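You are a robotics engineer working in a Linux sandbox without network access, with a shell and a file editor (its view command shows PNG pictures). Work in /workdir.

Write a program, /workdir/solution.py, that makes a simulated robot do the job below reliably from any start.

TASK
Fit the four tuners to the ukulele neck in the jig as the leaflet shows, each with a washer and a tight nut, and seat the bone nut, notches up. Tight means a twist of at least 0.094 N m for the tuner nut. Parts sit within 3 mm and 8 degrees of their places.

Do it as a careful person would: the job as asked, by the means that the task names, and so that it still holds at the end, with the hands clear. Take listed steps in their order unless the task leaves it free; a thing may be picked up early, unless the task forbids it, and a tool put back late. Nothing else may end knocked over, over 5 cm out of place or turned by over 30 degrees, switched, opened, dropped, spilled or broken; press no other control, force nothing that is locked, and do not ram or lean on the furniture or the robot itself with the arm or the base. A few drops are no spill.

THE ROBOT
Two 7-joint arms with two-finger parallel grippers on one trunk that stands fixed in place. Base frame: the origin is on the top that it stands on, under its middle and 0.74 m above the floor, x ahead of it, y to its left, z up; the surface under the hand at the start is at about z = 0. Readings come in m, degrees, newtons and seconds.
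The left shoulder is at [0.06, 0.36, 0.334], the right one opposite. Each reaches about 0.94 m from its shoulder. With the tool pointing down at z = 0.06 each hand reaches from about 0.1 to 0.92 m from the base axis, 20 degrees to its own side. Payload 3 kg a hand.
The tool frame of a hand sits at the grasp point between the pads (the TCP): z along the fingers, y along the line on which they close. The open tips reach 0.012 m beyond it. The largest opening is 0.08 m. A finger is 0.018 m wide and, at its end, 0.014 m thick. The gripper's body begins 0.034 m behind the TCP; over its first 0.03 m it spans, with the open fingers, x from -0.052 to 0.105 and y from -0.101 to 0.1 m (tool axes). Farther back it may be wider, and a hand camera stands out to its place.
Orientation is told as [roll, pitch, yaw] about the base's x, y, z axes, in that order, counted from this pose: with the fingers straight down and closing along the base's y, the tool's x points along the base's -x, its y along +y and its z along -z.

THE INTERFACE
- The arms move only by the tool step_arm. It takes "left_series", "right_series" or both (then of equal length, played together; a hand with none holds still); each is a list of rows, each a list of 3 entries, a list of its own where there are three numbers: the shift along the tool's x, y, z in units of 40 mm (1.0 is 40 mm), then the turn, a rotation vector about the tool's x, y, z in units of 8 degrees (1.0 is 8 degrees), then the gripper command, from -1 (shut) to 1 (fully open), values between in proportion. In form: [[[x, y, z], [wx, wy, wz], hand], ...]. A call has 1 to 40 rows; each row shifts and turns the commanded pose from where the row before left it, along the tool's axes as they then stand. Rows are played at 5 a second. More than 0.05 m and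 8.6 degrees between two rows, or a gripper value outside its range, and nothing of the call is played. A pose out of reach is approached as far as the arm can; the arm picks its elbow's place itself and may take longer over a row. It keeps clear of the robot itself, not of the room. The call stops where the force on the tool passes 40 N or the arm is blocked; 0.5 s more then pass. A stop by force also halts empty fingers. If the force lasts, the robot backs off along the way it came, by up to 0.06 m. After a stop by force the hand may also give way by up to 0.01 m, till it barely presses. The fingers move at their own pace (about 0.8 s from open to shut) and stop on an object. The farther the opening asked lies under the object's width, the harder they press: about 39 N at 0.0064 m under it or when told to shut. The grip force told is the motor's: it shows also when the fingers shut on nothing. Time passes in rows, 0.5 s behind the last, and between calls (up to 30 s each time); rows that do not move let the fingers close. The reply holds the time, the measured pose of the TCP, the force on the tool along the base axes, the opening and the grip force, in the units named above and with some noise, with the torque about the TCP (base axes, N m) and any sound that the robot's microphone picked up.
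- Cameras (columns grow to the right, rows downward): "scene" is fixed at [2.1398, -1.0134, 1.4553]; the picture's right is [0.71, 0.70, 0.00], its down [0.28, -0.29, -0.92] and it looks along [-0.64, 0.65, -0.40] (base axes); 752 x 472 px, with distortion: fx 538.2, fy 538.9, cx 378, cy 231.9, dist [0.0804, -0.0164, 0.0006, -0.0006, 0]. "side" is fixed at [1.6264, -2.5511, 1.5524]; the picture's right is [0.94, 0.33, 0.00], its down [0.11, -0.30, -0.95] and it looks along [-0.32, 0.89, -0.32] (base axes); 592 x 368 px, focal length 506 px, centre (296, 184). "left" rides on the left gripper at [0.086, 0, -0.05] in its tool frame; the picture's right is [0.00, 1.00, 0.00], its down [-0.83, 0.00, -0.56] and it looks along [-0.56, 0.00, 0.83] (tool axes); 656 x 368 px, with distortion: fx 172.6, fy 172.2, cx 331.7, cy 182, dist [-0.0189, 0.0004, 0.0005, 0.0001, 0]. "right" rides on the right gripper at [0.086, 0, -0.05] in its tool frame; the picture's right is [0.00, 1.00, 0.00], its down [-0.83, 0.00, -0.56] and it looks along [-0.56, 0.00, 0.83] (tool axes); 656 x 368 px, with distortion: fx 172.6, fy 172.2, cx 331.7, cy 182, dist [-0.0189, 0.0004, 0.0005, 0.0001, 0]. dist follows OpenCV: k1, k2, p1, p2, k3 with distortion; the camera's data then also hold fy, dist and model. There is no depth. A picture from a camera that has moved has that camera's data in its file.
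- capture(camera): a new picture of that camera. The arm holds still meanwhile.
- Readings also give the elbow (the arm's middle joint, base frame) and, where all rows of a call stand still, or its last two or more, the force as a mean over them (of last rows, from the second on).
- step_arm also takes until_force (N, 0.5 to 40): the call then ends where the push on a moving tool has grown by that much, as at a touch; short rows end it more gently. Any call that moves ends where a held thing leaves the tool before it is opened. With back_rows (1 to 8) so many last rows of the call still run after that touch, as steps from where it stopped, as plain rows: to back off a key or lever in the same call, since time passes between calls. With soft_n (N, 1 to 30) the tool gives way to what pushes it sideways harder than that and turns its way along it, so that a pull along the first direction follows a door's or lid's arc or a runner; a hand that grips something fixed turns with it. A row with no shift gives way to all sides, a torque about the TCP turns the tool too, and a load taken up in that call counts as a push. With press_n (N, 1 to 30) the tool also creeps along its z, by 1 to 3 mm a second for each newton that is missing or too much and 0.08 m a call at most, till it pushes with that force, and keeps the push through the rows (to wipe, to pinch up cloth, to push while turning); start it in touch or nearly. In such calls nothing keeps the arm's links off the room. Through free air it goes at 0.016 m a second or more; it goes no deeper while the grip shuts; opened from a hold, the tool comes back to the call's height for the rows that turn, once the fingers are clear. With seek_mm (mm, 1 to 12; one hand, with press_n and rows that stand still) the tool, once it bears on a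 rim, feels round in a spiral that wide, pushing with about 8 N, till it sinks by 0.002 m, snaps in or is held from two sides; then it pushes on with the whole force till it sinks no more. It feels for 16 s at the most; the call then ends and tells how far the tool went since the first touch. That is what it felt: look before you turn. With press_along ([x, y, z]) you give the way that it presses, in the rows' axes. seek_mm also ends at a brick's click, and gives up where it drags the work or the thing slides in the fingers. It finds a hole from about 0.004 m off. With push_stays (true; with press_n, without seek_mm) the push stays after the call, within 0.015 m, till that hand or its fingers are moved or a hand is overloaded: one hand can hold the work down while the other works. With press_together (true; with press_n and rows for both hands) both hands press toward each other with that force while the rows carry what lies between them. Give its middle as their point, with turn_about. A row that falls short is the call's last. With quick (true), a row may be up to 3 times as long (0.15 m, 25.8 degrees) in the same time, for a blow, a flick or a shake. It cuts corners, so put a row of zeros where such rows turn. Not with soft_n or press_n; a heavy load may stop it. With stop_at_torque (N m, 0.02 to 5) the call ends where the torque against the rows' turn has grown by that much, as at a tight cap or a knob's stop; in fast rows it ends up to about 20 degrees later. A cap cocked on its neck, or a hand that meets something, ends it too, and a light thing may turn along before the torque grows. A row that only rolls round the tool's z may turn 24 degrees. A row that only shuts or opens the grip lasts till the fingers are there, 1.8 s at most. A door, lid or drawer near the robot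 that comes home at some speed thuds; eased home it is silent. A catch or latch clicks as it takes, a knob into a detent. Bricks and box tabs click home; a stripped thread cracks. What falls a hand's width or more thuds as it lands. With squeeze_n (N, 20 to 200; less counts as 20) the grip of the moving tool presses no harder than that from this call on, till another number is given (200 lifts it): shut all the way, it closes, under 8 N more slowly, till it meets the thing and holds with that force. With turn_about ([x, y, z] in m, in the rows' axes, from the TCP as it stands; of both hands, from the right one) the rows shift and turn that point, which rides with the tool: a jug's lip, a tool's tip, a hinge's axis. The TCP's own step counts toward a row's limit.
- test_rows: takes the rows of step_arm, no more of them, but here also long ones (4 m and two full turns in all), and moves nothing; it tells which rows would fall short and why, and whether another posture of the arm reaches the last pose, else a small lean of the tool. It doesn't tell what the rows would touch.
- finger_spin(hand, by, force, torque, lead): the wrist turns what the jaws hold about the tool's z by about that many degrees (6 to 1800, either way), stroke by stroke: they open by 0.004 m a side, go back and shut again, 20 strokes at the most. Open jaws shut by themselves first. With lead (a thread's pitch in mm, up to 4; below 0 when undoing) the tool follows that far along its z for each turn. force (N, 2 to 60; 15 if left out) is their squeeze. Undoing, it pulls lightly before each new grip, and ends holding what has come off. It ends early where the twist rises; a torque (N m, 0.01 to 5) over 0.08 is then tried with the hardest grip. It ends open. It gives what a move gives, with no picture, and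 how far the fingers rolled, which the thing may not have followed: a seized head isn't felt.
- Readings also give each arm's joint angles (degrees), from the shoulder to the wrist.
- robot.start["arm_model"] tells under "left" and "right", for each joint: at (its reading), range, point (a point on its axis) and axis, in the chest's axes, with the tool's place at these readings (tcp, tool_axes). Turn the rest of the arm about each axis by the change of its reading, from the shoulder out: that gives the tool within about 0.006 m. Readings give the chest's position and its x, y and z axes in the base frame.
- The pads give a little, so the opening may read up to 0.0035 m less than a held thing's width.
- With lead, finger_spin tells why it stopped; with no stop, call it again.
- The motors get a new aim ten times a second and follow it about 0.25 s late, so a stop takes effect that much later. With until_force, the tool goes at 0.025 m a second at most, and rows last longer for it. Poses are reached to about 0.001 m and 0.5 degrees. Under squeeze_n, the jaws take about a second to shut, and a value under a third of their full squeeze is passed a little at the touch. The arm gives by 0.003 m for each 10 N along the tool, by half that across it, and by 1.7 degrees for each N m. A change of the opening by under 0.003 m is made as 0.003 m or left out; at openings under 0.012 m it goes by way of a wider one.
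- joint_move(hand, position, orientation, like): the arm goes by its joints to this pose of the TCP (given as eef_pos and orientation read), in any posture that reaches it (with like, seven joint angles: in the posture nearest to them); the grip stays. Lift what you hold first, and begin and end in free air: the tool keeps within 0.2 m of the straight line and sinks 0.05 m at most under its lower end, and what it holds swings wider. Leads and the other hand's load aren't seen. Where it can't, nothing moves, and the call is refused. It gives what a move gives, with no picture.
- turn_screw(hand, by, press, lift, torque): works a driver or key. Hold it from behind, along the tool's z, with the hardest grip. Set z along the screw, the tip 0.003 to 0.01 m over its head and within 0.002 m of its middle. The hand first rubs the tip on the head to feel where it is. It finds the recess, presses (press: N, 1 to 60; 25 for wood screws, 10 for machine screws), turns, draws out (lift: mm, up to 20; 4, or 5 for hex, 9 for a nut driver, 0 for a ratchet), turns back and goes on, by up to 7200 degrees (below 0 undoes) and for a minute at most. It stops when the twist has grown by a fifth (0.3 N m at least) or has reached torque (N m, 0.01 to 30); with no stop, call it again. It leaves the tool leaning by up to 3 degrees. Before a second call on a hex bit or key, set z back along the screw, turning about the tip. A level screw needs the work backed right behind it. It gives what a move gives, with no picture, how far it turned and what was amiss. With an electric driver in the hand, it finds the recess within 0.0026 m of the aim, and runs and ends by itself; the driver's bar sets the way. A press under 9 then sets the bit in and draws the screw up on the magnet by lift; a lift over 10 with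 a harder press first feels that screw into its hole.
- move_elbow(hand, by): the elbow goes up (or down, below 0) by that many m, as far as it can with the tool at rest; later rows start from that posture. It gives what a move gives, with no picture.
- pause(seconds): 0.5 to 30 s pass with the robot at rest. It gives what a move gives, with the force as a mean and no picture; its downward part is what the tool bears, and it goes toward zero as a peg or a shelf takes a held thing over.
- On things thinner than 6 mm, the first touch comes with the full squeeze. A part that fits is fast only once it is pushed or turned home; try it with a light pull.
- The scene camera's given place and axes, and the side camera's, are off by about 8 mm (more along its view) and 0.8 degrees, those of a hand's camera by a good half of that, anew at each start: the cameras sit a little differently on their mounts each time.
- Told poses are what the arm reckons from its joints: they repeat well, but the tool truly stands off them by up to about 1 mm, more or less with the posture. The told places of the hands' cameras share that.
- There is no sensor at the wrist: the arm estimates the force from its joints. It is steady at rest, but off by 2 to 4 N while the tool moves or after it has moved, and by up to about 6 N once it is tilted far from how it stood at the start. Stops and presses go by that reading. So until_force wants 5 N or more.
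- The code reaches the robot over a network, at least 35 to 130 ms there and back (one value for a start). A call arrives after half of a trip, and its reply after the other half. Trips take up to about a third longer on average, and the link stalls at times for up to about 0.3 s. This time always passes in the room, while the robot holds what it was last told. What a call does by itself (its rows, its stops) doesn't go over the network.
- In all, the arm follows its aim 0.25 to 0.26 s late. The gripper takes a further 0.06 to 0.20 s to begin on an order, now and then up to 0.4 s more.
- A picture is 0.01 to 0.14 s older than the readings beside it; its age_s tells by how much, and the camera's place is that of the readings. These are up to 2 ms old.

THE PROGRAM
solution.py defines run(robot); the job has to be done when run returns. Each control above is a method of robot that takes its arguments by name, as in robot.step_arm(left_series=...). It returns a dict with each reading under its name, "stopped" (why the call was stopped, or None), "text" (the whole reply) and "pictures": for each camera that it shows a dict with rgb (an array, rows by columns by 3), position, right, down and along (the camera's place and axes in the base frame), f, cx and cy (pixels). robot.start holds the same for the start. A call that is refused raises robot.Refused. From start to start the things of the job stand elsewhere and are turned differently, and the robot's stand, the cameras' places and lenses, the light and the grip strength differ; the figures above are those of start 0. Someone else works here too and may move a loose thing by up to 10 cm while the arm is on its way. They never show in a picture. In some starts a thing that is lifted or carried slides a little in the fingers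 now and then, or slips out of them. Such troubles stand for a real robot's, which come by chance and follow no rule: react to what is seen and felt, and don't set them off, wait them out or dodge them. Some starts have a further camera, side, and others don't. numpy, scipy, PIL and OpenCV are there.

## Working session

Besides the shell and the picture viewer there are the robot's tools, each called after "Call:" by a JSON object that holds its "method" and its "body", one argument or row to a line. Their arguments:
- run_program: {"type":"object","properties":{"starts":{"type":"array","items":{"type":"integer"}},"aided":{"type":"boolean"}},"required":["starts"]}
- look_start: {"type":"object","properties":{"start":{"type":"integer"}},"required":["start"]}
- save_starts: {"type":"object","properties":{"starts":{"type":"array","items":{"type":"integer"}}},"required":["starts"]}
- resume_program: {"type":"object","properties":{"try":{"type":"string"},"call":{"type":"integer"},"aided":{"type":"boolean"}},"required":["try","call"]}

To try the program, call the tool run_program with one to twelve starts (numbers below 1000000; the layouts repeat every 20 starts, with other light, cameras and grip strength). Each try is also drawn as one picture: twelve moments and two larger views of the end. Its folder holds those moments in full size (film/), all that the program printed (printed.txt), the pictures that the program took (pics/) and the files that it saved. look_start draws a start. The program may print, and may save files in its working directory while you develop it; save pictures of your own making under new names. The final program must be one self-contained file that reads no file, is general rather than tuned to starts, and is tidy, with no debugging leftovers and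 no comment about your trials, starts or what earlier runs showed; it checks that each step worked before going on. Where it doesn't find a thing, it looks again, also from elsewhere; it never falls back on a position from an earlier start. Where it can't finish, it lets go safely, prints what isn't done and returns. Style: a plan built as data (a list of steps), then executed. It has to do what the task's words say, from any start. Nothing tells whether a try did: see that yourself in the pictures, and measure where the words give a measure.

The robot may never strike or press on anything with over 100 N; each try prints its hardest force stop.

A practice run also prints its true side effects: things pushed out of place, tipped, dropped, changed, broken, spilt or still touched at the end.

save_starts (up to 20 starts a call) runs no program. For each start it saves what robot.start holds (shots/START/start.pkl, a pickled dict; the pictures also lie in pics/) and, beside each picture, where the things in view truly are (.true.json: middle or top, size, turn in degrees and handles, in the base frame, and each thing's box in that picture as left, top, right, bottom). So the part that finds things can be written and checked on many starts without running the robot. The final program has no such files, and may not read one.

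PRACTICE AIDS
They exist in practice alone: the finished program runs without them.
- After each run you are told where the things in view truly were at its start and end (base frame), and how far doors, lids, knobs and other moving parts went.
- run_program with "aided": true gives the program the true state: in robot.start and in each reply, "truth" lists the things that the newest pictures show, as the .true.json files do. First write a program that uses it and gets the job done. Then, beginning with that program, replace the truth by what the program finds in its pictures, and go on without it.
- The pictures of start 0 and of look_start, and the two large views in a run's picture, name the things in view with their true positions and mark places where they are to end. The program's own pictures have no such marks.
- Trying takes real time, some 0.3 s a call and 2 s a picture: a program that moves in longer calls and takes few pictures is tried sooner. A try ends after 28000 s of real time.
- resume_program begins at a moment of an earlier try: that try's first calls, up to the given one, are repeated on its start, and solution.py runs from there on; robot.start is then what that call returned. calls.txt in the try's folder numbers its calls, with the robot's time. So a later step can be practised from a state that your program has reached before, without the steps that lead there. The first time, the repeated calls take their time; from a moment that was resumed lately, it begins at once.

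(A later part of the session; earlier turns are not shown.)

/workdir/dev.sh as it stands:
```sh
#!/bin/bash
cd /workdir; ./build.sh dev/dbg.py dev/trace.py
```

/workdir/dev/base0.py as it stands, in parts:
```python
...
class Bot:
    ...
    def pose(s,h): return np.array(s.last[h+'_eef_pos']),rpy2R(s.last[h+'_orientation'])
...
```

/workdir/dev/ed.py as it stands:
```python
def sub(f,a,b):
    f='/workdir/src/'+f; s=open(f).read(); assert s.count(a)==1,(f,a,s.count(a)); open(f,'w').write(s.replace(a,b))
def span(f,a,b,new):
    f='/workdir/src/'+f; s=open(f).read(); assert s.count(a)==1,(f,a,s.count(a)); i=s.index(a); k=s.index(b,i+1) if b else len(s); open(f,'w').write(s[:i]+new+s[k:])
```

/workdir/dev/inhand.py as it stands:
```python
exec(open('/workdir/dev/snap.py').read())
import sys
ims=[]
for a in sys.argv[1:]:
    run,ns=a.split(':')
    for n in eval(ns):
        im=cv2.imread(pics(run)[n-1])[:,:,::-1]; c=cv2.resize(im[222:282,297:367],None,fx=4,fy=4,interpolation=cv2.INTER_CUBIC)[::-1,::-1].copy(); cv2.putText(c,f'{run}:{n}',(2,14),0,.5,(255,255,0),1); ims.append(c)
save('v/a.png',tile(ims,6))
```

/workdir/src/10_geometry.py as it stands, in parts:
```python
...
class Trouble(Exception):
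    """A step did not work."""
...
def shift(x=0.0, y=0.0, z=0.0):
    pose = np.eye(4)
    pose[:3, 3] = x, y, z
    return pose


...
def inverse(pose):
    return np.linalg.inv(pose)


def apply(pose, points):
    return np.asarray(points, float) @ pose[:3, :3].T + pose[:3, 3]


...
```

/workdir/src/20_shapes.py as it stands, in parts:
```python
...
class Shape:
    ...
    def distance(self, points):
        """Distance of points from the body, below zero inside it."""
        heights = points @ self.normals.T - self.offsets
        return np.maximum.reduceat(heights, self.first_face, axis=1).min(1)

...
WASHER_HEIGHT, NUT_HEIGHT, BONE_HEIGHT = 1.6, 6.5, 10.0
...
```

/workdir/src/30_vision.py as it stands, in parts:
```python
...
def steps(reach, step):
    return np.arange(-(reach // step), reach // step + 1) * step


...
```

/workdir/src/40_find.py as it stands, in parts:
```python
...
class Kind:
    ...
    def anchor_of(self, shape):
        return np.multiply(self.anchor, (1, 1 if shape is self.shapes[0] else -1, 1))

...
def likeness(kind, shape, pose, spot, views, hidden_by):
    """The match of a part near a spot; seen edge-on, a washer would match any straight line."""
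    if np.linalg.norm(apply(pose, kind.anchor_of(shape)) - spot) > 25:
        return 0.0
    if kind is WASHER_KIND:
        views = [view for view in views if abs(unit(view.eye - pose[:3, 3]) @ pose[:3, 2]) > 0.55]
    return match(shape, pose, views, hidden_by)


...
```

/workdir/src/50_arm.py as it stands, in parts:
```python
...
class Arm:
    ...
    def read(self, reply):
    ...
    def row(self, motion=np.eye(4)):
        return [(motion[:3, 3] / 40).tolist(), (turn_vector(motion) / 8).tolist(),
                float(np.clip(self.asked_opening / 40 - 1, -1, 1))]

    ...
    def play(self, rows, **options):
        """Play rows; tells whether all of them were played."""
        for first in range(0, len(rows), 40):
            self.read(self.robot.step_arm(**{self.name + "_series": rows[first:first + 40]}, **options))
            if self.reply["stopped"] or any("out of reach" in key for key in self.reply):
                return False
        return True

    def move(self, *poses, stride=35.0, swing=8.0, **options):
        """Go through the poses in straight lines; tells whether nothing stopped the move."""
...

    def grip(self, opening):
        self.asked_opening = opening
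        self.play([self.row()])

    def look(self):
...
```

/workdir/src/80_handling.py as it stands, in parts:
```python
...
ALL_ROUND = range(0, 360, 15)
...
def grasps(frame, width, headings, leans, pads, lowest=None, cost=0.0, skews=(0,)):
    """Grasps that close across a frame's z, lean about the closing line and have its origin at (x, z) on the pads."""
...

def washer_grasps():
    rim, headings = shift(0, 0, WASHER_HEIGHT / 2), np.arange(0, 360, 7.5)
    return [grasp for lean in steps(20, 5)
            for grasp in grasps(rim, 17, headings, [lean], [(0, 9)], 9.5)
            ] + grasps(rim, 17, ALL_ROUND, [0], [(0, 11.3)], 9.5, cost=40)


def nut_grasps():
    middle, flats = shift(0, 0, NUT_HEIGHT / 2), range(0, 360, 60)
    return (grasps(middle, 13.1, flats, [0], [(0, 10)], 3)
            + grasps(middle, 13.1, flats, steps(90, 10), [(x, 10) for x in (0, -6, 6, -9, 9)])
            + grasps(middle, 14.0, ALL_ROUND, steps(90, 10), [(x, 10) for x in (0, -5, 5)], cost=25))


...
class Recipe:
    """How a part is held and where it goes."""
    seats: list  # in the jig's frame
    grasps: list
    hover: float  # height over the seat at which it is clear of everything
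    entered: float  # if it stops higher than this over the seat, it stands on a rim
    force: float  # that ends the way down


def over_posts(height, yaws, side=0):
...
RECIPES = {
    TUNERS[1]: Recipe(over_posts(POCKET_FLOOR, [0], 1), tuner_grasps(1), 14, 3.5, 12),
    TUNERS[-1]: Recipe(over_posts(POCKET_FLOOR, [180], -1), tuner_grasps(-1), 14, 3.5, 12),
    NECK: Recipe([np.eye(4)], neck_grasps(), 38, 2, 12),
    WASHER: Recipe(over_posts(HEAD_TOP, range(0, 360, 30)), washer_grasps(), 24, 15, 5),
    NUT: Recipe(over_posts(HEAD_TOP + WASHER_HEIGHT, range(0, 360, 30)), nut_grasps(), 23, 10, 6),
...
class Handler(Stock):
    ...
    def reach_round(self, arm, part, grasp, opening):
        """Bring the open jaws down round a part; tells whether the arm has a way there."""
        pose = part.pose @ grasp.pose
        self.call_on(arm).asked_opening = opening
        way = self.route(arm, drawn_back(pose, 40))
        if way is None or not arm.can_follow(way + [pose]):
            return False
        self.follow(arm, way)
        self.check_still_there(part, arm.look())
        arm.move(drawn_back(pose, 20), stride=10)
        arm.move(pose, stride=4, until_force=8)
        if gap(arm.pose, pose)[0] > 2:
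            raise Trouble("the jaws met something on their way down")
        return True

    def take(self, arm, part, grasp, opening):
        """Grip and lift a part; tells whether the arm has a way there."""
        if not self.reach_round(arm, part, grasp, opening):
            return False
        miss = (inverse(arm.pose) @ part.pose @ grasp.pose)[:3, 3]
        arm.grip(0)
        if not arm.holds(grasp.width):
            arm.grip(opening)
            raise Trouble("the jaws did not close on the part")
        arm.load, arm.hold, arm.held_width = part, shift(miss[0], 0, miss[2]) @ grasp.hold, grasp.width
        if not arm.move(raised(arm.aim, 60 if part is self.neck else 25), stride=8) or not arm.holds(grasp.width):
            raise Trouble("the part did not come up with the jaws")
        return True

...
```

View /workdir/v/a.png

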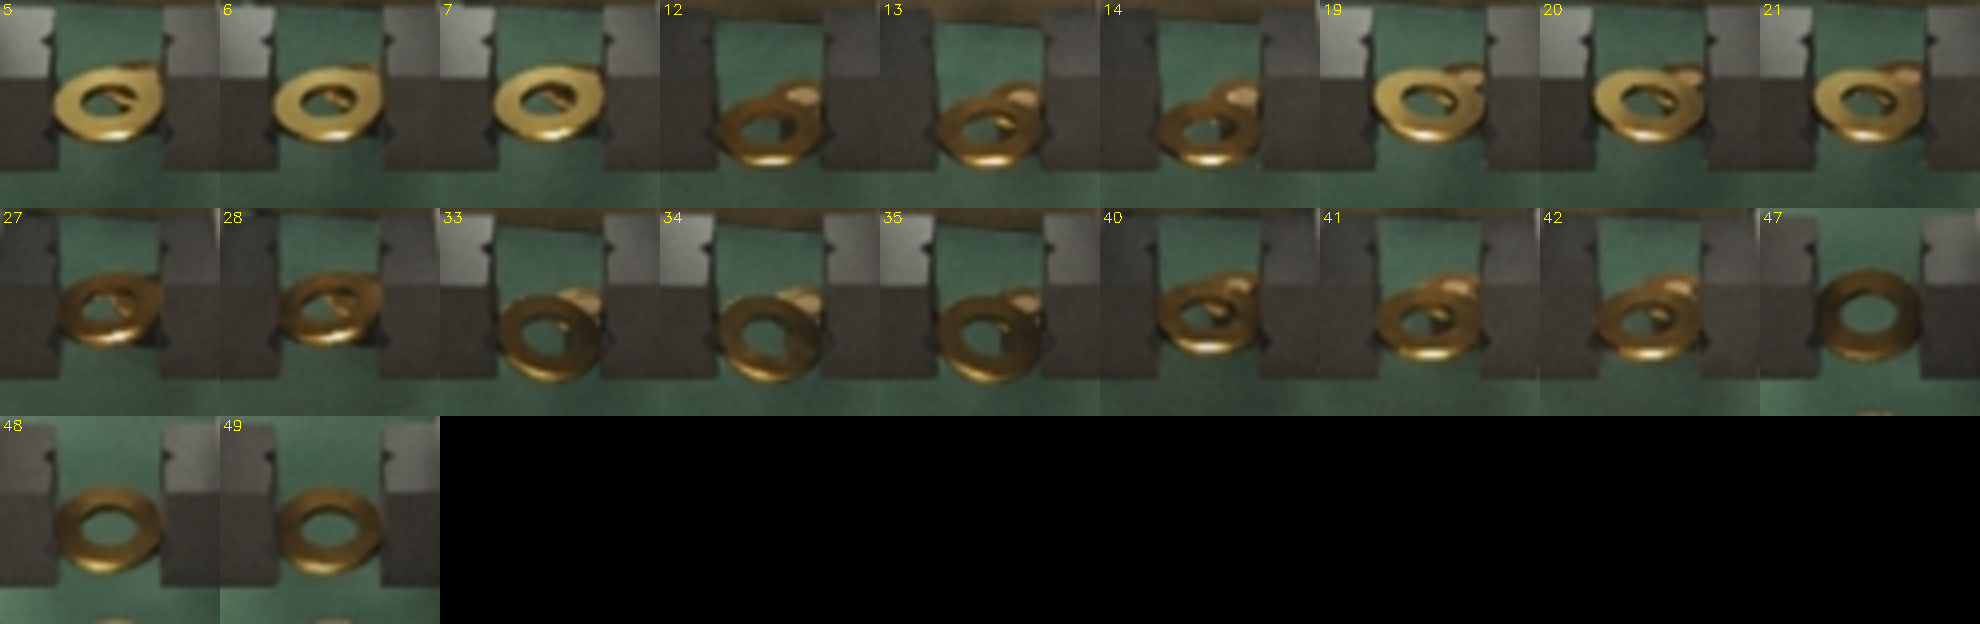

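```bash
cd /workdir
cat > dev/e.py <<'E'
exec(open('/workdir/dev/ed.py').read())
F='40_find.py'
sub(F,'''    if np.linalg.norm(apply(pose, kind.anchor_of(shape)) - spot) > 25:
        return 0.0
''','''    centre = apply(pose, [shape.centre])
    buried = any(thing.shape.distance(apply(inverse(thing.pose), centre))[0] < -1 for thing in hidden_by if not thing.kind)
    if buried or np.linalg.norm(apply(pose, kind.anchor_of(shape)) - spot) > 25:
        return 0.0
''')
F='50_arm.py'
sub(F,'''    def grip(self, opening):
        self.asked_opening = opening
        self.play([self.row()])
''','''    def grip(self, opening, squeeze=200):
        self.asked_opening = opening
        self.play([self.row()], squeeze_n=squeeze)

    def centre_jaws(self, pose):
        """Nudge the jaws till their middle is that of a tool pose."""
        for _ in range(3):
            miss = (inverse(self.pose) @ pose)[1, 3]
            if abs(miss) > 0.25:
                self.move(self.aim @ shift(0, 0.8 * miss, 0))
''')
F='80_handling.py'
span(F,'def washer_grasps','def nut_grasps','''def washer_grasps():
    rim, headings = shift(0, 0, WASHER_HEIGHT / 2), np.arange(0, 360, 7.5)
    return [grasp for lean in steps(20, 5)
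            for grasp in grasps(rim, 17, headings, [lean], [(0, 5.5 + 0.12 * abs(lean))], 9.5)
            ] + grasps(rim, 17, ALL_ROUND, [0], [(0, 11.3)], 9.5, cost=40)


''')
sub(F,'''    force: float  # that ends the way down
''','''    force: float  # that ends the way down
    squeeze: float = 200
''')
sub(F,"washer_grasps(), 24, 15, 5)","washer_grasps(), 24, 15, 5, squeeze=20)")
sub(F,'''        miss = (inverse(arm.pose) @ part.pose @ grasp.pose)[:3, 3]
        arm.grip(0)
''','''        miss = (inverse(arm.pose) @ part.pose @ grasp.pose)[:3, 3]
        arm.grip(0, RECIPES[part.shape].squeeze)
''')
sub(F,'''            raise Trouble("the jaws met something on their way down")
''','''            raise Trouble("the jaws met something on their way down")
        arm.centre_jaws(pose)
''')
E
python3 dev/e.py; ./dev.sh; OMP_NUM_THREADS=1 python3 dev/plan_test.py 'range(0,20,4)' 2>&1 | tail -12 | cut -c1-260
```

```text
1889 solution.py

Traceback (most recent call last):
  File "/workdir/dev/plan_test.py", line 28, in <module>
    pmap(one,eval(sys.argv[1]))
    ~~~~^^^^^^^^^^^^^^^^^^^^^^^
  File "<string>", line 26, in pmap
TypeError: fake_job.<locals>.<lambda>() takes 2 positional arguments but 3 were given
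```

```bash
cd /workdir; cat dev/fake.py dev/plan_test.py
```

```text
exec(open('/workdir/dev/lib.py').read())
START=pickle.load(open('/workdir/shots/0/start.pkl','rb'))
PARTS=pickle.load(open('/workdir/data/parts.pkl','rb'))
KN={k.name:k for k in KINDS}
class FakeRobot:
    start=START
    class Refused(Exception): pass
    def test_rows(self,**k): return {}
def fake_move(self,*poses,**k):
    self.aim=self.pose=poses[-1]; self.opening=self.held_width if self.load else self.asked_opening
    if self.load: self.load.put(self.pose@self.hold)
    return True
def fake_job(s):
    Arm.move=fake_move; Arm.look=lambda self:None; Arm.grip=lambda self,o:setattr(self,'asked_opening',o); Arm.holds=lambda self,w:True
    Job.check_still_there=Job.check_hold=Job.follow_jig=lambda *a,**k:None
    j=Job(FakeRobot()); b,T=BIG(s); j.things=[T[3],T[2],T[0],T[1]]; j.mat,j.leaflet,j.jig,j.neck=j.things
    for k,side,pose,*r in PARTS[s]:
        if k=='washer': continue
        kind=KN[k]; sh=kind.shapes[side<0]
        if kind is NUT_KIND and tilt(pose)>90: pose=pose@about(NUT.centre,turn(Y,180))
        j.things.append(Thing(sh,pose,kind,.5))
    for x,y in PEGS: j.things.append(Thing(WASHER,j.mat.pose@shift(x,y,18),WASHER_KIND,.8))
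    return j
def nm(j,t): return t.kind.name if t.kind else {MAT:'mat',JIG:'jig',NECK:'neck',LEAFLET:'leaf'}[t.shape]
def worst(j,arm,pose,opening):
    mv=dict(fing=Thing(finger_shape(round(opening)),pose),hand=Thing(HAND,pose),fore=arm.forearm(pose))
    return min([(round(float(m.low[2]),1),k,'table') for k,m in mv.items()]+[(round(float(m.clearance(t)),1),k,nm(j,t)) for k,m in mv.items() for t in j.things])
def why(j,part,arm,fits=False,n=6):
    out=[]
    for g in RECIPES[part.shape].grasps:
        p=part.pose@g.pose
        if hand_tilt(p)<50 and (g.lowest is not None or not fits):
            w=min(worst(j,arm,p,g.width+5),worst(j,arm,p,g.width+2),worst(j,arm,drawn_back(p,10),g.width+5))
            out.append((w,arm.reaches(p,3),f'tilt {hand_tilt(p):.0f} yaw {tool_yaw(p):.0f} w{g.width} wr {np.linalg.norm(arm.wrist(p)[0]-arm.shoulder):.0f} j7 {arm.wrist(p)[1]:.0f}'))
    for r in (True,False):
        for o in sorted([o for o in out if o[1]==r],reverse=True)[:n]: print('  ',o)
def whyroute(j,arm,end):
    start=arm.aim; tight=[(p[:3,3],j.room(arm,p)-1) for p in (start,end)]; print('   from',start[:3,3],round(tool_yaw(start)),'to',end[:3,3],round(tool_yaw(end)),round(hand_tilt(end)),[round(t[1],1) for t in tight])
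    for way in list(j.ways(arm,start,end))[::3]:
        for p in between([start]+way,12,7):
            need=min([9.]+[r+.2*np.linalg.norm(p[:3,3]-q) for q,r in tight])
            if not(arm.reaches(p,0) or np.linalg.norm(p[:3,3]-start[:3,3])<40) or j.room(arm,p)<need:
                print('    ',p[:3,3].round(),round(tool_yaw(p)),'wr',round(np.linalg.norm(arm.wrist(p)[0]-arm.shoulder)),round(arm.wrist(p)[1]),worst(j,arm,p,arm.asked_opening),round(j.room(arm,p),1),round(need,1)); break
exec(open('/workdir/dev/fake.py').read())
import sys
def one(s):
    j=fake_job(s); txt=f'{s}:'; t00=time.time()
    j.clear_hands()
    take0=Job.take
    def take(self,arm,part,grasp,opening):
        p=part.pose@grasp.pose; r=take0(self,arm,part,grasp,opening); self.last=f'{arm.name[0]}{hand_tilt(p):.0f}'+('' if opening-grasp.width>13.9 else f'/w{opening-grasp.width:.0f}')+('' if r else '!'); self.fails+=not r; return r
    j.take=take.__get__(j)
    for part in j.parts(TUNER_KIND)+[j.neck]+j.parts(WASHER_KIND)+j.parts(NUT_KIND)+j.parts(BONE_KIND):
        txt+=' '+(part.kind.name[0].upper() if part.kind else 'K'); j.fails=0; t0=time.time()
        try:
            if part is j.neck:
                j.last=''; j.inspect=lambda *a:True; j.make_room(); txt+='{'+j.last+'}' if j.last else ''
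            for k in range(3):
                t=j.take_to_fit(part)
                if t: break
                t1=tilt(part.pose); j.rearrange(part); txt+=f'[{j.last} t{t1:.0f}>{tilt(part.pose):.0f}]'
                if part.kind and tilt(part.pose)<30: c=part.centre; p=about(c,onto(part.pose[:3,2],Z))@part.pose; part.put(raised(p,j.ground().under(c)-p[2,3]))
            else: txt+='NONE'; continue
            arm,grasp,seat=t; txt+=j.last if j.last[1:]!='0' else ''
            j.travel(arm,j.over(arm,seat,RECIPES[part.shape].hover)); arm.move(j.over(arm,seat,max(0,grasp.lowest))); j.let_go(arm); part.seat=seat; j.move_jig(j.jig.pose)
        except Trouble as e:
            txt+=f'<{e}>'; j.left.load=j.right.load=None
        if j.fails: txt+=f'(f{j.fails})'
        if time.time()-t0>8: txt+=f'({time.time()-t0:.0f}s)'
    print(txt,round(time.time()-t00),flush=True)
pmap(one,eval(sys.argv[1]))
```

```bash
cd /workdir; sed -i "s/Arm.grip=lambda self,o:/Arm.grip=lambda self,o,q=0:/" dev/fake.py; OMP_NUM_THREADS=1 python3 dev/plan_test.py 'range(0,20,3)' 2>&1 | tail -12 | cut -c1-260
```

```text
3: T Tr10 T T Kl1 Wl15 W W W N N N B[l0 t0>0] 4
0: T Tr5 Tr10 T K Wl15 Wl20 W W N[l0 t0>0] N N N B 6
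6: T T T T K Wl15 W Wl15 Wl5 N N N N B 4
9: T T[r20 t90>15] T T K Wl15 W W W N[l0 t0>0] N N N B 6
12: T Tr14 Tr13 T Kl5 Wl15 W Wl15 Wl5 N[l0 t0>0] Nl0/w5 N N B[l30 t0>0] 6
15: T T T T Kl1 Wl20 W Wl20 W N N N Nl0/w5 B 9
18: T T T Tr10 K{l0}(13s) Wl15 W W W N N N N B 17
```

Call:
{"method": "run_program", "body": {
  "starts": [0,1,2,3,6,8,10,12,15,17],
  "aided": true
}}

```text
start 0: the program ran to its end; ended at 2040 s after 1018 calls; force stops 0; side effects: none; picture: runs/035_start0/film.png
truly, at the start (base frame, m): ukulele tuner middle [0.54, -0.286, 0.032], turned -97.0 degrees; ukulele tuner middle [0.374, -0.408, 0.027], turned 167.0 degrees; ukulele tuner middle [0.327, -0.306, 0.032], turned 10.0 degrees; ukulele tuner middle [0.532, -0.384, 0.032], turned -155.0 degrees; ukulele neck middle [0.54, -0.038, 0.038], turned 90.0 degrees; brass tuner washer middle [0.375, 0.218, 0.019], turned 90.0 degrees; brass tuner washer middle [0.375, 0.264, 0.019], turned 90.0 degrees; white bone nut middle [0.462, 0.306, 0.015], turned 114.0 degrees; tuner nut middle [0.39, 0.262, 0.013], turned -144.0 degrees; tuner nut middle [0.449, 0.212, 0.013], turned 171.0 degrees; tuner nut middle [0.587, 0.224, 0.013], turned 150.0 degrees; tuner nut middle [0.574, 0.317, 0.013], turned 43.0 degrees; ukulele board middle [0.445, -0.04, 0.024], turned 90.0 degrees; maple neck jig middle [0.375, -0.04, 0.033], turned 90.0 degrees
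truly, at the end (base frame, m): ukulele tuner middle [0.405, -0.165, 0.069], turned 88.0 degrees; ukulele tuner middle [0.404, -0.211, 0.069], turned 87.0 degrees; ukulele tuner middle [0.34, -0.163, 0.069], turned 87.0 degrees; ukulele tuner middle [0.34, -0.21, 0.069], turned 87.0 degrees; ukulele neck middle [0.375, -0.036, 0.05], turned 89.0 degrees; brass tuner washer middle [0.353, -0.211, 0.073], turned 65.0 degrees; brass tuner washer middle [0.354, -0.166, 0.073], turned -24.0 degrees; brass tuner washer middle [0.392, -0.166, 0.073], turned -56.0 degrees; brass tuner washer middle [0.391, -0.212, 0.073], turned 50.0 degrees; white bone nut middle [0.373, -0.127, 0.078], turned -91.0 degrees; tuner nut middle [0.353, -0.166, 0.077], turned 154.0 degrees; tuner nut middle [0.392, -0.166, 0.077], turned 152.0 degrees; tuner nut middle [0.391, -0.212, 0.077], turned 86.0 degrees; tuner nut middle [0.353, -0.212, 0.077], turned -55.0 degrees
truly, parts that move: brown carton left bottom flap turns from 90 (shut) to 0 (open) degrees: -1.1 at the start, -1.1 to -1.1 on the way, -1.1 at the end; brown carton right bottom flap turns from 90 (shut) to 0 (open) degrees: 1 at the start, 1 to 1 on the way, 1 at the end
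calibrate the left camera: the left camera's pictures do not agree on the jig
put in tuner 1: the right arm was stopped on its way
put in tuner 1: the part does not go into its place
put in tuner 4: the right arm was stopped on its way
put on washer 2: the left arm was stopped on its way
put on washer 3: the left arm was stopped on its way
screw on and tighten nut 3: the nut does not get tight on its washer
screw on and tighten nut 3: the jaws met something on their way down
The tuners, washers, nuts and the bone nut are fitted.

start 1: the program ran to its end; ended at 1600 s after 846 calls; force stops 0; side effects: none; picture: runs/035_start1/film.png
truly, at the start (base frame, m): ukulele tuner middle [0.474, -0.295, 0.022], turned 32.0 degrees; ukulele tuner middle [0.562, -0.237, 0.032], turned 65.0 degrees; ukulele tuner middle [0.499, -0.192, 0.032], turned -84.0 degrees; ukulele tuner middle [0.33, -0.15, 0.032], turned 108.0 degrees; ukulele neck middle [0.61, 0.012, 0.035], turned -96.0 degrees; brass tuner washer middle [0.425, 0.368, 0.019], turned 90.0 degrees; brass tuner washer middle [0.425, 0.414, 0.019], turned 90.0 degrees; brass tuner washer middle [0.379, 0.368, 0.019], turned 90.0 degrees; brass tuner washer middle [0.379, 0.414, 0.019], turned 90.0 degrees; white bone nut middle [0.541, 0.465, 0.015], turned 145.0 degrees; tuner nut middle [0.557, 0.425, 0.013], turned 172.0 degrees; tuner nut middle [0.577, 0.501, 0.003], turned 18.0 degrees; tuner nut middle [0.447, 0.432, 0.013], turned -110.0 degrees; tuner nut middle [0.637, 0.447, 0.013], turned 27.0 degrees; ukulele board middle [0.495, 0.11, 0.024], turned 90.0 degrees; maple neck jig middle [0.425, 0.11, 0.033], turned 90.0 degrees
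truly, at the end (base frame, m): ukulele tuner middle [0.458, -0.064, 0.069], turned 87.0 degrees; ukulele tuner middle [0.458, -0.018, 0.069], turned 88.0 degrees; ukulele tuner middle [0.394, -0.017, 0.069], turned 89.0 degrees; ukulele tuner middle [0.394, -0.063, 0.069], turned 91.0 degrees; ukulele neck middle [0.426, 0.11, 0.05], turned 90.0 degrees; white bone nut middle [0.541, 0.465, 0.015], turned 145.0 degrees; tuner nut middle [0.445, -0.065, 0.077], turned 84.0 degrees; tuner nut middle [0.407, -0.019, 0.077], turned -87.0 degrees; tuner nut middle [0.445, -0.019, 0.077], turned 144.0 degrees; tuner nut middle [0.503, -0.032, 0.013], turned 4.0 degrees
truly, parts that move: brown carton left bottom flap turns from 90 (shut) to 0 (open) degrees: -1.1 at the start, -1.1 to -1.1 on the way, -1.1 at the end; brown carton right bottom flap turns from 90 (shut) to 0 (open) degrees: 1 at the start, 1 to 1 on the way, 1 at the end
put in tuner 3: the part does not go into its place
screw on and tighten nut 4: the left arm was stopped on its way
screw on and tighten nut 4: there is no room to take hold of the part
screw on and tighten nut 4: there is no room to take hold of the part
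screw on and tighten nut 4: there is no room to take hold of the part
screw on and tighten nut 4: there is no room to take hold of the part
screw on and tighten nut 4: there is no room to take hold of the part
Not done: screw on and tighten nut 4; seat the bone nut

start 2: the program ran to its end; ended at 492 s after 378 calls; force stops 0; side effects: none; picture: runs/035_start2/film.png
truly, at the start (base frame, m): ukulele tuner middle [0.312, -0.352, 0.025], turned -72.0 degrees; ukulele tuner middle [0.315, -0.267, 0.026], turned -58.0 degrees; ukulele tuner middle [0.488, -0.266, 0.032], turned -85.0 degrees; ukulele tuner middle [0.493, -0.391, 0.011], turned -35.0 degrees; ukulele neck middle [0.59, 0.012, 0.038], turned 90.0 degrees; brass tuner washer middle [0.425, 0.268, 0.019], turned 90.0 degrees; brass tuner washer middle [0.425, 0.314, 0.019], turned 90.0 degrees; brass tuner washer middle [0.379, 0.268, 0.019], turned 90.0 degrees; brass tuner washer middle [0.379, 0.314, 0.019], turned 90.0 degrees; white bone nut middle [0.606, 0.26, 0.015], turned -130.0 degrees; tuner nut middle [0.438, 0.333, 0.013], turned 110.0 degrees; tuner nut middle [0.615, 0.366, 0.013], turned -132.0 degrees; tuner nut middle [0.411, 0.402, 0.003], turned 47.0 degrees; tuner nut middle [0.324, 0.329, 0.003], turned -85.0 degrees; maple neck jig middle [0.425, 0.01, 0.033], turned 90.0 degrees; ukulele board middle [0.495, 0.01, 0.024], turned 90.0 degrees
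truly, at the end (base frame, m): ukulele tuner middle [0.457, -0.116, 0.069], turned 90.0 degrees; ukulele tuner middle [0.457, -0.161, 0.069], turned 92.0 degrees; ukulele tuner middle [0.393, -0.115, 0.069], turned 90.0 degrees; ukulele tuner middle [0.393, -0.161, 0.069], turned 90.0 degrees; ukulele neck middle [0.59, 0.012, 0.038], turned 90.0 degrees
truly, parts that move: brown carton left bottom flap turns from 90 (shut) to 0 (open) degrees: -1.1 at the start, -1.1 to -1.1 on the way, -1.1 at the end
lower the neck over the posts: the part has moved
lower the neck over the posts: the jig and the neck were not both found
lower the neck over the posts: the part has moved
lower the neck over the posts: the jig and the neck were not both found
lower the neck over the posts: the part has moved
lower the neck over the posts: the jig and the neck were not both found
Not done: lower the neck over the posts; put on washer 1; put on washer 2; put on washer 3; put on washer 4; screw on and tighten nut 1; screw on and tighten nut 2; screw on and tighten nut 3; screw on and tighten nut 4; seat the bone nut

start 3: the program ran to its end; ended at 1597 s after 827 calls; force stops 0; side effects: none; picture: runs/035_start3/film.png
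truly, at the start (base frame, m): ukulele tuner middle [0.583, -0.31, 0.032], turned -36.0 degrees; ukulele tuner middle [0.327, -0.39, 0.027], turned 42.0 degrees; ukulele tuner middle [0.509, -0.365, 0.032], turned 82.0 degrees; ukulele tuner middle [0.453, -0.375, 0.032], turned 174.0 degrees; ukulele neck middle [0.59, -0.038, 0.038], turned 90.0 degrees; brass tuner washer middle [0.425, 0.218, 0.019], turned 90.0 degrees; brass tuner washer middle [0.425, 0.264, 0.019], turned 90.0 degrees; white bone nut middle [0.486, 0.326, 0.005], turned 90.0 degrees; tuner nut middle [0.615, 0.221, 0.013], turned 11.0 degrees; tuner nut middle [0.619, 0.258, 0.013], turned 58.0 degrees; ukulele board middle [0.495, -0.04, 0.024], turned 90.0 degrees; maple neck jig middle [0.425, -0.04, 0.033], turned 90.0 degrees
truly, at the end (base frame, m): ukulele tuner middle [0.458, -0.166, 0.072], turned 88.0 degrees; ukulele tuner middle [0.458, -0.212, 0.072], turned 87.0 degrees; ukulele tuner middle [0.394, -0.165, 0.07], turned 87.0 degrees; ukulele tuner middle [0.394, -0.211, 0.069], turned 89.0 degrees; ukulele neck middle [0.427, -0.038, 0.051], turned 90.0 degrees; brass tuner washer middle [0.407, -0.213, 0.073], turned 56.0 degrees; tuner nut middle [0.445, -0.213, 0.078], turned 23.0 degrees; tuner nut middle [0.445, -0.167, 0.078], turned -27.0 degrees; tuner nut middle [0.407, -0.167, 0.077], turned -38.0 degrees
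truly, parts that move: brown carton left bottom flap turns from 90 (shut) to 0 (open) degrees: -1.1 at the start, -1.1 to -1.1 on the way, -1.1 at the end; brown carton right bottom flap turns from 90 (shut) to 0 (open) degrees: 1 at the start, 1 to 1 on the way, 1 at the end
screw on and tighten nut 1: the jaws met something on their way down
screw on and tighten nut 4: there is no room to take hold of the part
screw on and tighten nut 4: the part has moved
screw on and tighten nut 4: the part has moved
screw on and tighten nut 4: there is no room to take hold of the part
screw on and tighten nut 4: the jaws did not close on the part
screw on and tighten nut 4: there is no room to take hold of the part
Not done: screw on and tighten nut 4; seat the bone nut

start 6: the program ran to its end; ended at 1637 s after 778 calls; force stops 0; side effects: none; picture: runs/035_start6/film.png
truly, at the start (base frame, m): ukulele tuner middle [0.558, -0.226, 0.032], turned 129.0 degrees; ukulele tuner middle [0.47, -0.203, 0.032], turned -107.0 degrees; ukulele tuner middle [0.477, -0.344, 0.022], turned -162.0 degrees; ukulele tuner middle [0.329, -0.285, 0.032], turned 58.0 degrees; ukulele neck middle [0.54, 0.062, 0.038], turned 90.0 degrees; brass tuner washer middle [0.375, 0.318, 0.019], turned 90.0 degrees; brass tuner washer middle [0.375, 0.364, 0.019], turned 90.0 degrees; brass tuner washer middle [0.329, 0.318, 0.019], turned 90.0 degrees; brass tuner washer middle [0.329, 0.364, 0.019], turned 90.0 degrees; white bone nut middle [0.492, 0.386, 0.015], turned 23.0 degrees; tuner nut middle [0.554, 0.318, 0.013], turned 57.0 degrees; tuner nut middle [0.602, 0.45, 0.003], turned -179.0 degrees; tuner nut middle [0.337, 0.455, 0.003], turned 89.0 degrees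; tuner nut middle [0.369, 0.455, 0.003], turned -3.0 degrees; ukulele board middle [0.445, 0.06, 0.024], turned 90.0 degrees; maple neck jig middle [0.375, 0.06, 0.033], turned 90.0 degrees
truly, at the end (base frame, m): ukulele tuner middle [0.408, -0.112, 0.069], turned 88.0 degrees; ukulele tuner middle [0.408, -0.066, 0.069], turned 88.0 degrees; ukulele tuner middle [0.344, -0.111, 0.069], turned 88.0 degrees; ukulele tuner middle [0.344, -0.065, 0.069], turned 88.0 degrees; ukulele neck middle [0.377, 0.062, 0.05], turned 90.0 degrees; brass tuner washer middle [0.395, -0.113, 0.073], turned 73.0 degrees; brass tuner washer middle [0.357, -0.068, 0.073], turned 11.0 degrees; brass tuner washer middle [0.395, -0.067, 0.073], turned 111.0 degrees; brass tuner washer middle [0.357, -0.114, 0.073], turned 5.0 degrees; white bone nut middle [0.378, -0.028, 0.078], turned -90.0 degrees; tuner nut middle [0.357, -0.067, 0.077], turned -27.0 degrees; tuner nut middle [0.357, -0.113, 0.077], turned 153.0 degrees; tuner nut middle [0.395, -0.113, 0.077], turned -27.0 degrees; tuner nut middle [0.395, -0.068, 0.077], turned -84.0 degrees
truly, parts that move: brown carton left bottom flap turns from 90 (shut) to 0 (open) degrees: -1.1 at the start, -1.1 to -1.1 on the way, -1.1 at the end; brown carton right bottom flap turns from 90 (shut) to 0 (open) degrees: 1 at the start, 1 to 1 on the way, 1 at the end
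put in tuner 1: the jaws met something on their way down
put in tuner 1: the jaws met something on their way down
put on washer 1: the jaws met something on their way down
screw on and tighten nut 3: the jaws met something on their way down
screw on and tighten nut 3: the part has moved
The tuners, washers, nuts and the bone nut are fitted.

start 8: the program ran to its end; ended at 2412 s after 1479 calls; force stops 0; side effects: none; picture: runs/035_start8/film.png
truly, at the start (base frame, m): ukulele tuner middle [0.243, -0.321, 0.012], turned -129.0 degrees; ukulele tuner middle [0.404, -0.294, 0.032], turned 75.0 degrees; ukulele tuner middle [0.51, -0.319, 0.032], turned -32.0 degrees; ukulele tuner middle [0.402, -0.426, 0.022], turned -51.0 degrees; ukulele neck middle [0.54, -0.038, 0.038], turned 90.0 degrees; tuner nut middle [0.447, 0.249, 0.013], turned -174.0 degrees; tuner nut middle [0.517, 0.272, 0.013], turned 179.0 degrees; tuner nut middle [0.583, 0.319, 0.013], turned 40.0 degrees; ukulele board middle [0.445, -0.04, 0.024], turned 90.0 degrees; maple neck jig middle [0.375, -0.04, 0.033], turned 90.0 degrees
truly, at the end (base frame, m): ukulele tuner middle [0.243, -0.321, 0.012], turned -129.0 degrees; ukulele tuner middle [0.407, -0.165, 0.069], turned 89.0 degrees; ukulele tuner middle [0.343, -0.165, 0.069], turned 88.0 degrees; ukulele tuner middle [0.343, -0.211, 0.069], turned 88.0 degrees; ukulele neck middle [0.375, -0.038, 0.05], turned 90.0 degrees; brass tuner washer middle [0.394, -0.167, 0.073], turned 82.0 degrees; brass tuner washer middle [0.357, -0.213, 0.073], turned 42.0 degrees; brass tuner washer middle [0.357, -0.167, 0.073], turned 8.0 degrees; brass tuner washer middle [0.443, -0.211, 0.011], turned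 -156.0 degrees; tuner nut middle [0.394, -0.167, 0.077], turned 152.0 degrees; tuner nut middle [0.356, -0.167, 0.077], turned 60.0 degrees; tuner nut middle [0.459, -0.315, 0.013], turned 0.0 degrees; tuner nut middle [0.356, -0.213, 0.077], turned -66.0 degrees; maple neck jig middle [0.375, -0.04, 0.033], turned 90.0 degrees; ukulele board middle [0.445, -0.04, 0.024], turned 90.0 degrees; ukulele leaflet middle [0.169, -0.053, 0.133], turned 89.0 degrees
truly, parts that move: brown carton left bottom flap turns from 90 (shut) to 0 (open) degrees: -1.1 at the start, -1.1 to -1.1 on the way, -1.1 at the end; brown carton right bottom flap turns from 90 (shut) to 0 (open) degrees: 1 at the start, 1 to 1 on the way, 1 at the end
screw on and tighten nut 4: the nut does not get tight on its washer
screw on and tighten nut 4: the nut does not get tight on its washer
screw on and tighten nut 4: the right arm was stopped on its way
screw on and tighten nut 4: no free way for the right arm
screw on and tighten nut 4: there is no room to take hold of the part
screw on and tighten nut 4: no free way for the right arm
Not done: screw on and tighten nut 4; seat the bone nut
move the hands clear: no free way for the right arm
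move the hands clear: no free way for the right arm
move the hands clear: no free way for the right arm
move the hands clear: no free way for the right arm
move the hands clear: no free way for the right arm
move the hands clear: no free way for the right arm

start 10: the program ran to its end; ended at 1699 s after 931 calls; force stops 0; side effects: none; picture: runs/035_start10/film.png
truly, at the start (base frame, m): ukulele tuner middle [0.277, -0.334, 0.027], turned 43.0 degrees; ukulele tuner middle [0.491, -0.286, 0.032], turned -22.0 degrees; ukulele tuner middle [0.502, -0.375, 0.032], turned -102.0 degrees; ukulele tuner middle [0.366, -0.347, 0.032], turned 9.0 degrees; ukulele neck middle [0.54, -0.038, 0.038], turned 90.0 degrees; brass tuner washer middle [0.375, 0.218, 0.019], turned 90.0 degrees; brass tuner washer middle [0.375, 0.264, 0.019], turned 90.0 degrees; white bone nut middle [0.507, 0.353, 0.005], turned -49.0 degrees; tuner nut middle [0.375, 0.237, 0.013], turned 125.0 degrees; tuner nut middle [0.444, 0.335, 0.003], turned -96.0 degrees; tuner nut middle [0.513, 0.235, 0.013], turned 174.0 degrees; ukulele board middle [0.445, -0.04, 0.024], turned 90.0 degrees; maple neck jig middle [0.375, -0.04, 0.033], turned 90.0 degrees
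truly, at the end (base frame, m): ukulele tuner middle [0.407, -0.211, 0.069], turned 87.0 degrees; ukulele tuner middle [0.407, -0.165, 0.069], turned 88.0 degrees; ukulele tuner middle [0.342, -0.21, 0.069], turned 87.0 degrees; ukulele tuner middle [0.342, -0.164, 0.069], turned 87.0 degrees; ukulele neck middle [0.376, -0.036, 0.05], turned 90.0 degrees; brass tuner washer middle [0.393, -0.166, 0.073], turned 52.0 degrees; brass tuner washer middle [0.355, -0.213, 0.073], turned 30.0 degrees; brass tuner washer middle [0.394, -0.213, 0.073], turned 5.0 degrees; brass tuner washer middle [0.356, -0.166, 0.073], turned 6.0 degrees; white bone nut middle [0.376, -0.127, 0.078], turned 90.0 degrees; tuner nut middle [0.355, -0.212, 0.077], turned 62.0 degrees; tuner nut middle [0.355, -0.166, 0.077], turned -177.0 degrees; tuner nut middle [0.393, -0.213, 0.077], turned 93.0 degrees; tuner nut middle [0.393, -0.167, 0.077], turned 92.0 degrees
truly, parts that move: brown carton left bottom flap turns from 90 (shut) to 0 (open) degrees: -1.1 at the start, -1.1 to -1.1 on the way, -1.1 at the end; brown carton right bottom flap turns from 90 (shut) to 0 (open) degrees: 1 at the start, 1 to 1 on the way, 1 at the end
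calibrate the left camera: the left camera's pictures do not agree on the jig
put in tuner 4: the part does not go into its place
screw on and tighten nut 2: the left arm was stopped on its way
screw on and tighten nut 4: the jaws met something on their way down
The tuners, washers, nuts and the bone nut are fitted.

start 12: the program ran to its end; ended at 438 s after 341 calls; force stops 0; side effects: none; picture: runs/035_start12/film.png
truly, at the start (base frame, m): ukulele tuner middle [0.513, -0.331, 0.022], turned 112.0 degrees; ukulele tuner middle [0.441, -0.311, 0.026], turned 112.0 degrees; ukulele tuner middle [0.374, -0.317, 0.026], turned 145.0 degrees; ukulele tuner middle [0.334, -0.201, 0.032], turned -127.0 degrees; ukulele neck middle [0.573, -0.033, 0.038], turned 91.0 degrees; brass tuner washer middle [0.375, 0.318, 0.019], turned 90.0 degrees; brass tuner washer middle [0.375, 0.364, 0.019], turned 90.0 degrees; brass tuner washer middle [0.329, 0.318, 0.019], turned 90.0 degrees; brass tuner washer middle [0.329, 0.364, 0.019], turned 90.0 degrees; tuner nut middle [0.427, 0.428, 0.003], turned 164.0 degrees; tuner nut middle [0.355, 0.43, 0.003], turned -119.0 degrees; tuner nut middle [0.594, 0.319, 0.013], turned 85.0 degrees; tuner nut middle [0.447, 0.316, 0.013], turned -161.0 degrees; maple neck jig middle [0.375, 0.06, 0.033], turned 90.0 degrees; ukulele board middle [0.445, 0.06, 0.024], turned 90.0 degrees; ukulele leaflet middle [0.17, 0.06, 0.133], turned 90.0 degrees
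truly, at the end (base frame, m): ukulele tuner middle [0.407, -0.111, 0.069], turned 91.0 degrees; ukulele tuner middle [0.408, -0.065, 0.069], turned 91.0 degrees; ukulele tuner middle [0.343, -0.065, 0.069], turned 89.0 degrees; ukulele tuner middle [0.343, -0.111, 0.069], turned 89.0 degrees; ukulele neck middle [0.573, -0.033, 0.038], turned 91.0 degrees; white bone nut middle [0.298, 0.361, 0.015], turned -23.0 degrees
truly, parts that move: brown carton left bottom flap turns from 90 (shut) to 0 (open) degrees: -1.1 at the start, -1.1 to -1.1 on the way, -1.1 at the end
lower the neck over the posts: the part has moved
lower the neck over the posts: the jig and the neck were not both found
lower the neck over the posts: the part has moved
lower the neck over the posts: the jig and the neck were not both found
lower the neck over the posts: the part has moved
lower the neck over the posts: the jig and the neck were not both found
Not done: lower the neck over the posts; put on washer 1; put on washer 2; put on washer 3; put on washer 4; screw on and tighten nut 1; screw on and tighten nut 2; screw on and tighten nut 3; screw on and tighten nut 4; seat the bone nut

start 15: the program ran to its end; ended at 2730 s after 844 calls; force stops 0; side effects: none; picture: runs/035_start15/film.png
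truly, at the start (base frame, m): ukulele tuner middle [0.53, -0.361, 0.032], turned 165.0 degrees; ukulele tuner middle [0.606, -0.311, 0.032], turned -25.0 degrees; ukulele tuner middle [0.541, -0.305, 0.032], turned 72.0 degrees; ukulele tuner middle [0.438, -0.447, 0.022], turned 170.0 degrees; ukulele neck middle [0.59, -0.038, 0.038], turned 90.0 degrees; brass tuner washer middle [0.425, 0.218, 0.019], turned 90.0 degrees; brass tuner washer middle [0.425, 0.264, 0.019], turned 90.0 degrees; brass tuner washer middle [0.379, 0.218, 0.019], turned 90.0 degrees; brass tuner washer middle [0.379, 0.264, 0.019], turned 90.0 degrees; tuner nut middle [0.595, 0.307, 0.013], turned 85.0 degrees; tuner nut middle [0.552, 0.286, 0.013], turned 31.0 degrees; tuner nut middle [0.624, 0.301, 0.013], turned -94.0 degrees; tuner nut middle [0.393, 0.23, 0.013], turned -76.0 degrees; maple neck jig middle [0.425, -0.04, 0.033], turned 90.0 degrees; ukulele board middle [0.495, -0.04, 0.024], turned 90.0 degrees; ukulele leaflet middle [0.217, -0.023, 0.133], turned 90.0 degrees
truly, at the end (base frame, m): ukulele tuner middle [0.458, -0.213, 0.069], turned 88.0 degrees; ukulele tuner middle [0.458, -0.166, 0.069], turned 90.0 degrees; ukulele tuner middle [0.394, -0.166, 0.069], turned 87.0 degrees; ukulele tuner middle [0.394, -0.212, 0.069], turned 88.0 degrees; ukulele neck middle [0.426, -0.039, 0.05], turned 90.0 degrees; brass tuner washer middle [0.444, -0.168, 0.073], turned 61.0 degrees; brass tuner washer middle [0.407, -0.169, 0.073], turned 59.0 degrees; brass tuner washer middle [0.445, -0.214, 0.073], turned -6.0 degrees; brass tuner washer middle [0.407, -0.214, 0.073], turned 39.0 degrees; white bone nut middle [0.426, -0.13, 0.078], turned -90.0 degrees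; tuner nut middle [0.445, -0.168, 0.077], turned -25.0 degrees; tuner nut middle [0.445, -0.214, 0.077], turned -27.0 degrees; tuner nut middle [0.407, -0.168, 0.077], turned -159.0 degrees; tuner nut middle [0.407, -0.214, 0.077], turned 62.0 degrees
truly, parts that move: brown carton left bottom flap turns from 90 (shut) to 0 (open) degrees: -1.1 at the start, -1.1 to -1.1 on the way, -1.1 at the end; brown carton right bottom flap turns from 90 (shut) to 0 (open) degrees: 1 at the start, 1 to 1 on the way, 1 at the end
screw on and tighten nut 3: the nut does not get tight on its washer
screw on and tighten nut 3: the nut on the post cannot be reached
screw on and tighten nut 3: the nut does not get tight on its washer
screw on and tighten nut 3: the nut does not get tight on its washer
screw on and tighten nut 3: the nut on the post cannot be reached
The tuners, washers, nuts and the bone nut are fitted.

start 17: the program ran to its end; ended at 2424 s after 1369 calls; force stops 0; side effects: none; picture: runs/035_start17/film.png
truly, at the start (base frame, m): ukulele tuner middle [0.445, -0.205, 0.032], turned 154.0 degrees; ukulele tuner middle [0.36, -0.286, 0.012], turned -65.0 degrees; ukulele tuner middle [0.575, -0.142, 0.032], turned -169.0 degrees; ukulele tuner middle [0.338, -0.195, 0.032], turned 165.0 degrees; ukulele neck middle [0.605, 0.178, 0.038], turned 92.0 degrees; brass tuner washer middle [0.425, 0.368, 0.019], turned 90.0 degrees; brass tuner washer middle [0.425, 0.414, 0.019], turned 90.0 degrees; brass tuner washer middle [0.379, 0.368, 0.019], turned 90.0 degrees; brass tuner washer middle [0.379, 0.414, 0.019], turned 90.0 degrees; white bone nut middle [0.659, 0.472, 0.003], turned 10.0 degrees; tuner nut middle [0.318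, 0.437, 0.003], turned -25.0 degrees; tuner nut middle [0.52, 0.484, 0.003], turned -33.0 degrees; tuner nut middle [0.425, 0.426, 0.013], turned -161.0 degrees; tuner nut middle [0.49, 0.376, 0.013], turned -115.0 degrees; ukulele board middle [0.495, 0.11, 0.024], turned 90.0 degrees; maple neck jig middle [0.425, 0.11, 0.033], turned 90.0 degrees
truly, at the end (base frame, m): ukulele tuner middle [0.456, -0.062, 0.069], turned 87.0 degrees; ukulele tuner middle [0.456, -0.015, 0.069], turned 87.0 degrees; ukulele tuner middle [0.391, -0.014, 0.069], turned 89.0 degrees; ukulele tuner middle [0.391, -0.06, 0.069], turned 87.0 degrees; ukulele neck middle [0.425, 0.113, 0.05], turned 89.0 degrees; white bone nut middle [0.49, 0.373, 0.013], turned -172.0 degrees; tuner nut middle [0.442, -0.063, 0.078], turned -63.0 degrees; tuner nut middle [0.404, -0.062, 0.077], turned 130.0 degrees; tuner nut middle [0.443, -0.017, 0.077], turned 35.0 degrees
truly, parts that move: brown carton right bottom flap turns from 90 (shut) to 0 (open) degrees: 1 at the start, 1 to 1 on the way, 1 at the end
put in tuner 1: the right arm was stopped on its way
lower the neck over the posts: the part has moved
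put on washer 1: the washer is not seen in its place
put on washer 1: the washer is not seen in its place
put on washer 1: the washer is not seen in its place
put on washer 2: the washer is not seen in its place
screw on and tighten nut 4: the nut does not get tight on its washer
seat the bone nut: the jaws met something on their way down
seat the bone nut: the bone nut could not be set up for fitting
seat the bone nut: the bone nut could not be set up for fitting
seat the bone nut: the bone nut could not be set up for fitting
seat the bone nut: the bone nut could not be set up for fitting
seat the bone nut: the bone nut could not be set up for fitting
Not done: seat the bone nut
```

```bash
cd /workdir; for s in 0 1 3 6 8 10 15 17; do echo "-- $s"; awk '/^  take/{k=$3} /^  hold/{printf "%s%s%s%s%s ", substr(k,1,1),$2,$(NF-2),","$(NF-1),","$NF} /left the tool/{printf "[SLIP %s] ",k} END{print ""}' runs/035_start$s/log.txt; done; grep -h "^end" runs/035_*/log.txt | tr '\n' ' '
```

```text
-- 0
[SLIP tuner] t48(-0.3,0.7,-1.0) t64(0.3,1.0,-0.5) t75(-0.2,-0.1,0.0) t86(0.8,-0.2,-0.5) [SLIP tuner] t106(-0.0,-0.7,-0.6) w130(0.0,0.7,2.3) [SLIP washer] w150(0.1,0.4,-0.2) [SLIP washer] w171(-0.8,-0.4,0.6) w182(0.1,0.3,-0.3) n197(-0.0,0.5,0.1) n205(-0.1,1.1,-0.9) n213(0.3,1.0,1.3) n232(-0.8,0.2,0.4) b240(0.7,-0.0,0.5) 
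-- 1
t31(-0.7,0.1,-0.2) t42(0.8,0.6,-0.8) t53(-0.2,-0.2,6.2) t61(0.2,-0.1,1.9) t72(0.8,-0.1,-0.3) w96(0.2,-0.0,-0.0) w107(-0.0,-0.4,-0.5) w118(1.0,-0.7,-1.0) w129(0.3,-0.3,0.4) n140(-0.5,-0.8,1.3) n148(0.1,-0.2,-0.3) n156(-0.2,0.3,0.9) [SLIP nut] 
-- 3
t31(-0.6,-0.8,0.0) t42(0.7,0.4,-0.1) t53(0.1,-0.4,-0.3) t64(0.8,-0.7,0.2) w91(0.1,0.3,-0.3) w102(0.2,0.1,-1.8) w113(0.8,0.3,-0.1) w124(-0.3,-0.3,0.4) n139(-0.4,-0.4,-0.4) n147(-0.4,-0.3,-0.3) n155(-0.5,-0.2,-0.7) 
-- 6
t39(-0.6,0.2,-0.4) t50(-0.7,-0.7,-0.9) t61(-0.2,0.6,-0.8) t72(0.2,-0.2,-0.0) w100(-0.6,0.3,-1.3) w114(-1.2,0.5,-0.3) w125(-0.4,0.2,-1.9) w136(0.1,-0.2,-0.6) n147(-0.3,0.4,-0.3) n155(-0.8,0.3,-0.1) n174(-1.1,-0.2,-0.9) n182(-0.9,0.1,-1.1) b190(0.2,0.3,-0.5) 
-- 8
t31(0.3,-0.4,-0.4) t42(1.4,0.1,-0.1) t56(0.6,-0.1,-0.2) w86(0.8,-0.1,-0.8) w96(0.0,0.2,-0.6) w107(0.4,0.1,-1.2) w118(0.0,-0.0,-1.0) n129(0.7,0.6,-0.8) n137(0.1,-0.4,-0.5) n145(-0.0,0.4,-0.5) n153(-0.0,0.5,-0.8) n165(-0.1,0.3,-0.5) 
-- 10
t39(0.2,0.9,-0.2) t50(0.6,-0.2,-0.5) t61(1.8,0.8,-0.6) t72(0.9,-0.1,-0.2) t80(0.9,0.0,-0.9) w104(0.6,-0.5,-0.8) w115(-0.0,-0.4,-0.5) w126(-1.1,-0.1,1.0) w137(-0.4,0.3,-1.4) n148(-0.2,0.1,-1.0) [SLIP nut] n169(-0.4,-0.3,-0.4) n177(0.1,-0.2,-0.8) n189(0.2,0.1,-0.1) b197(-1.0,-0.1,-0.5) 
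-- 15
t31(1.0,-0.3,-2.1) t42(-0.4,-0.8,-0.7) t53(0.3,0.8,-0.7) t64(0.6,-0.1,0.1) w88(0.0,-0.4,-0.2) w99(-0.7,-0.0,-0.3) w110(-0.1,0.3,-0.3) w121(-0.9,0.3,-0.1) n136(-0.4,0.0,-0.1) n144(0.6,0.5,-0.1) n152(0.2,-0.4,-0.4) n163(0.5,0.5,-0.6) n182(-0.4,-0.3,-0.2) b194(0.3,0.5,-0.4) 
-- 17
t38(-0.4,-0.5,-0.5) t49(-0.6,-1.0,0.1) t63(-0.2,-1.0,-0.8) t78(0.1,0.1,-0.8) w109(-0.5,-0.1,-0.1) w120(0.7,0.7,-1.7) w131(-0.4,0.5,-0.9) w142(-0.3,0.4,-1.5) w153(0.7,-0.3,0.9) n173(-0.5,0.2,1.2) n185(0.8,-0.3,0.5) n193(0.5,0.7,-0.1) n201(-0.6,0.1,-1.2) 
end real 3103 calls 1018 end real 2425 calls 846 end real 2678 calls 931 end real 461 calls 341 end real 4072 calls 844 end real 3214 calls 1369 end real 579 calls 378 end real 2406 calls 827 end real 2490 calls 778 end real 3591 calls 1479 
```

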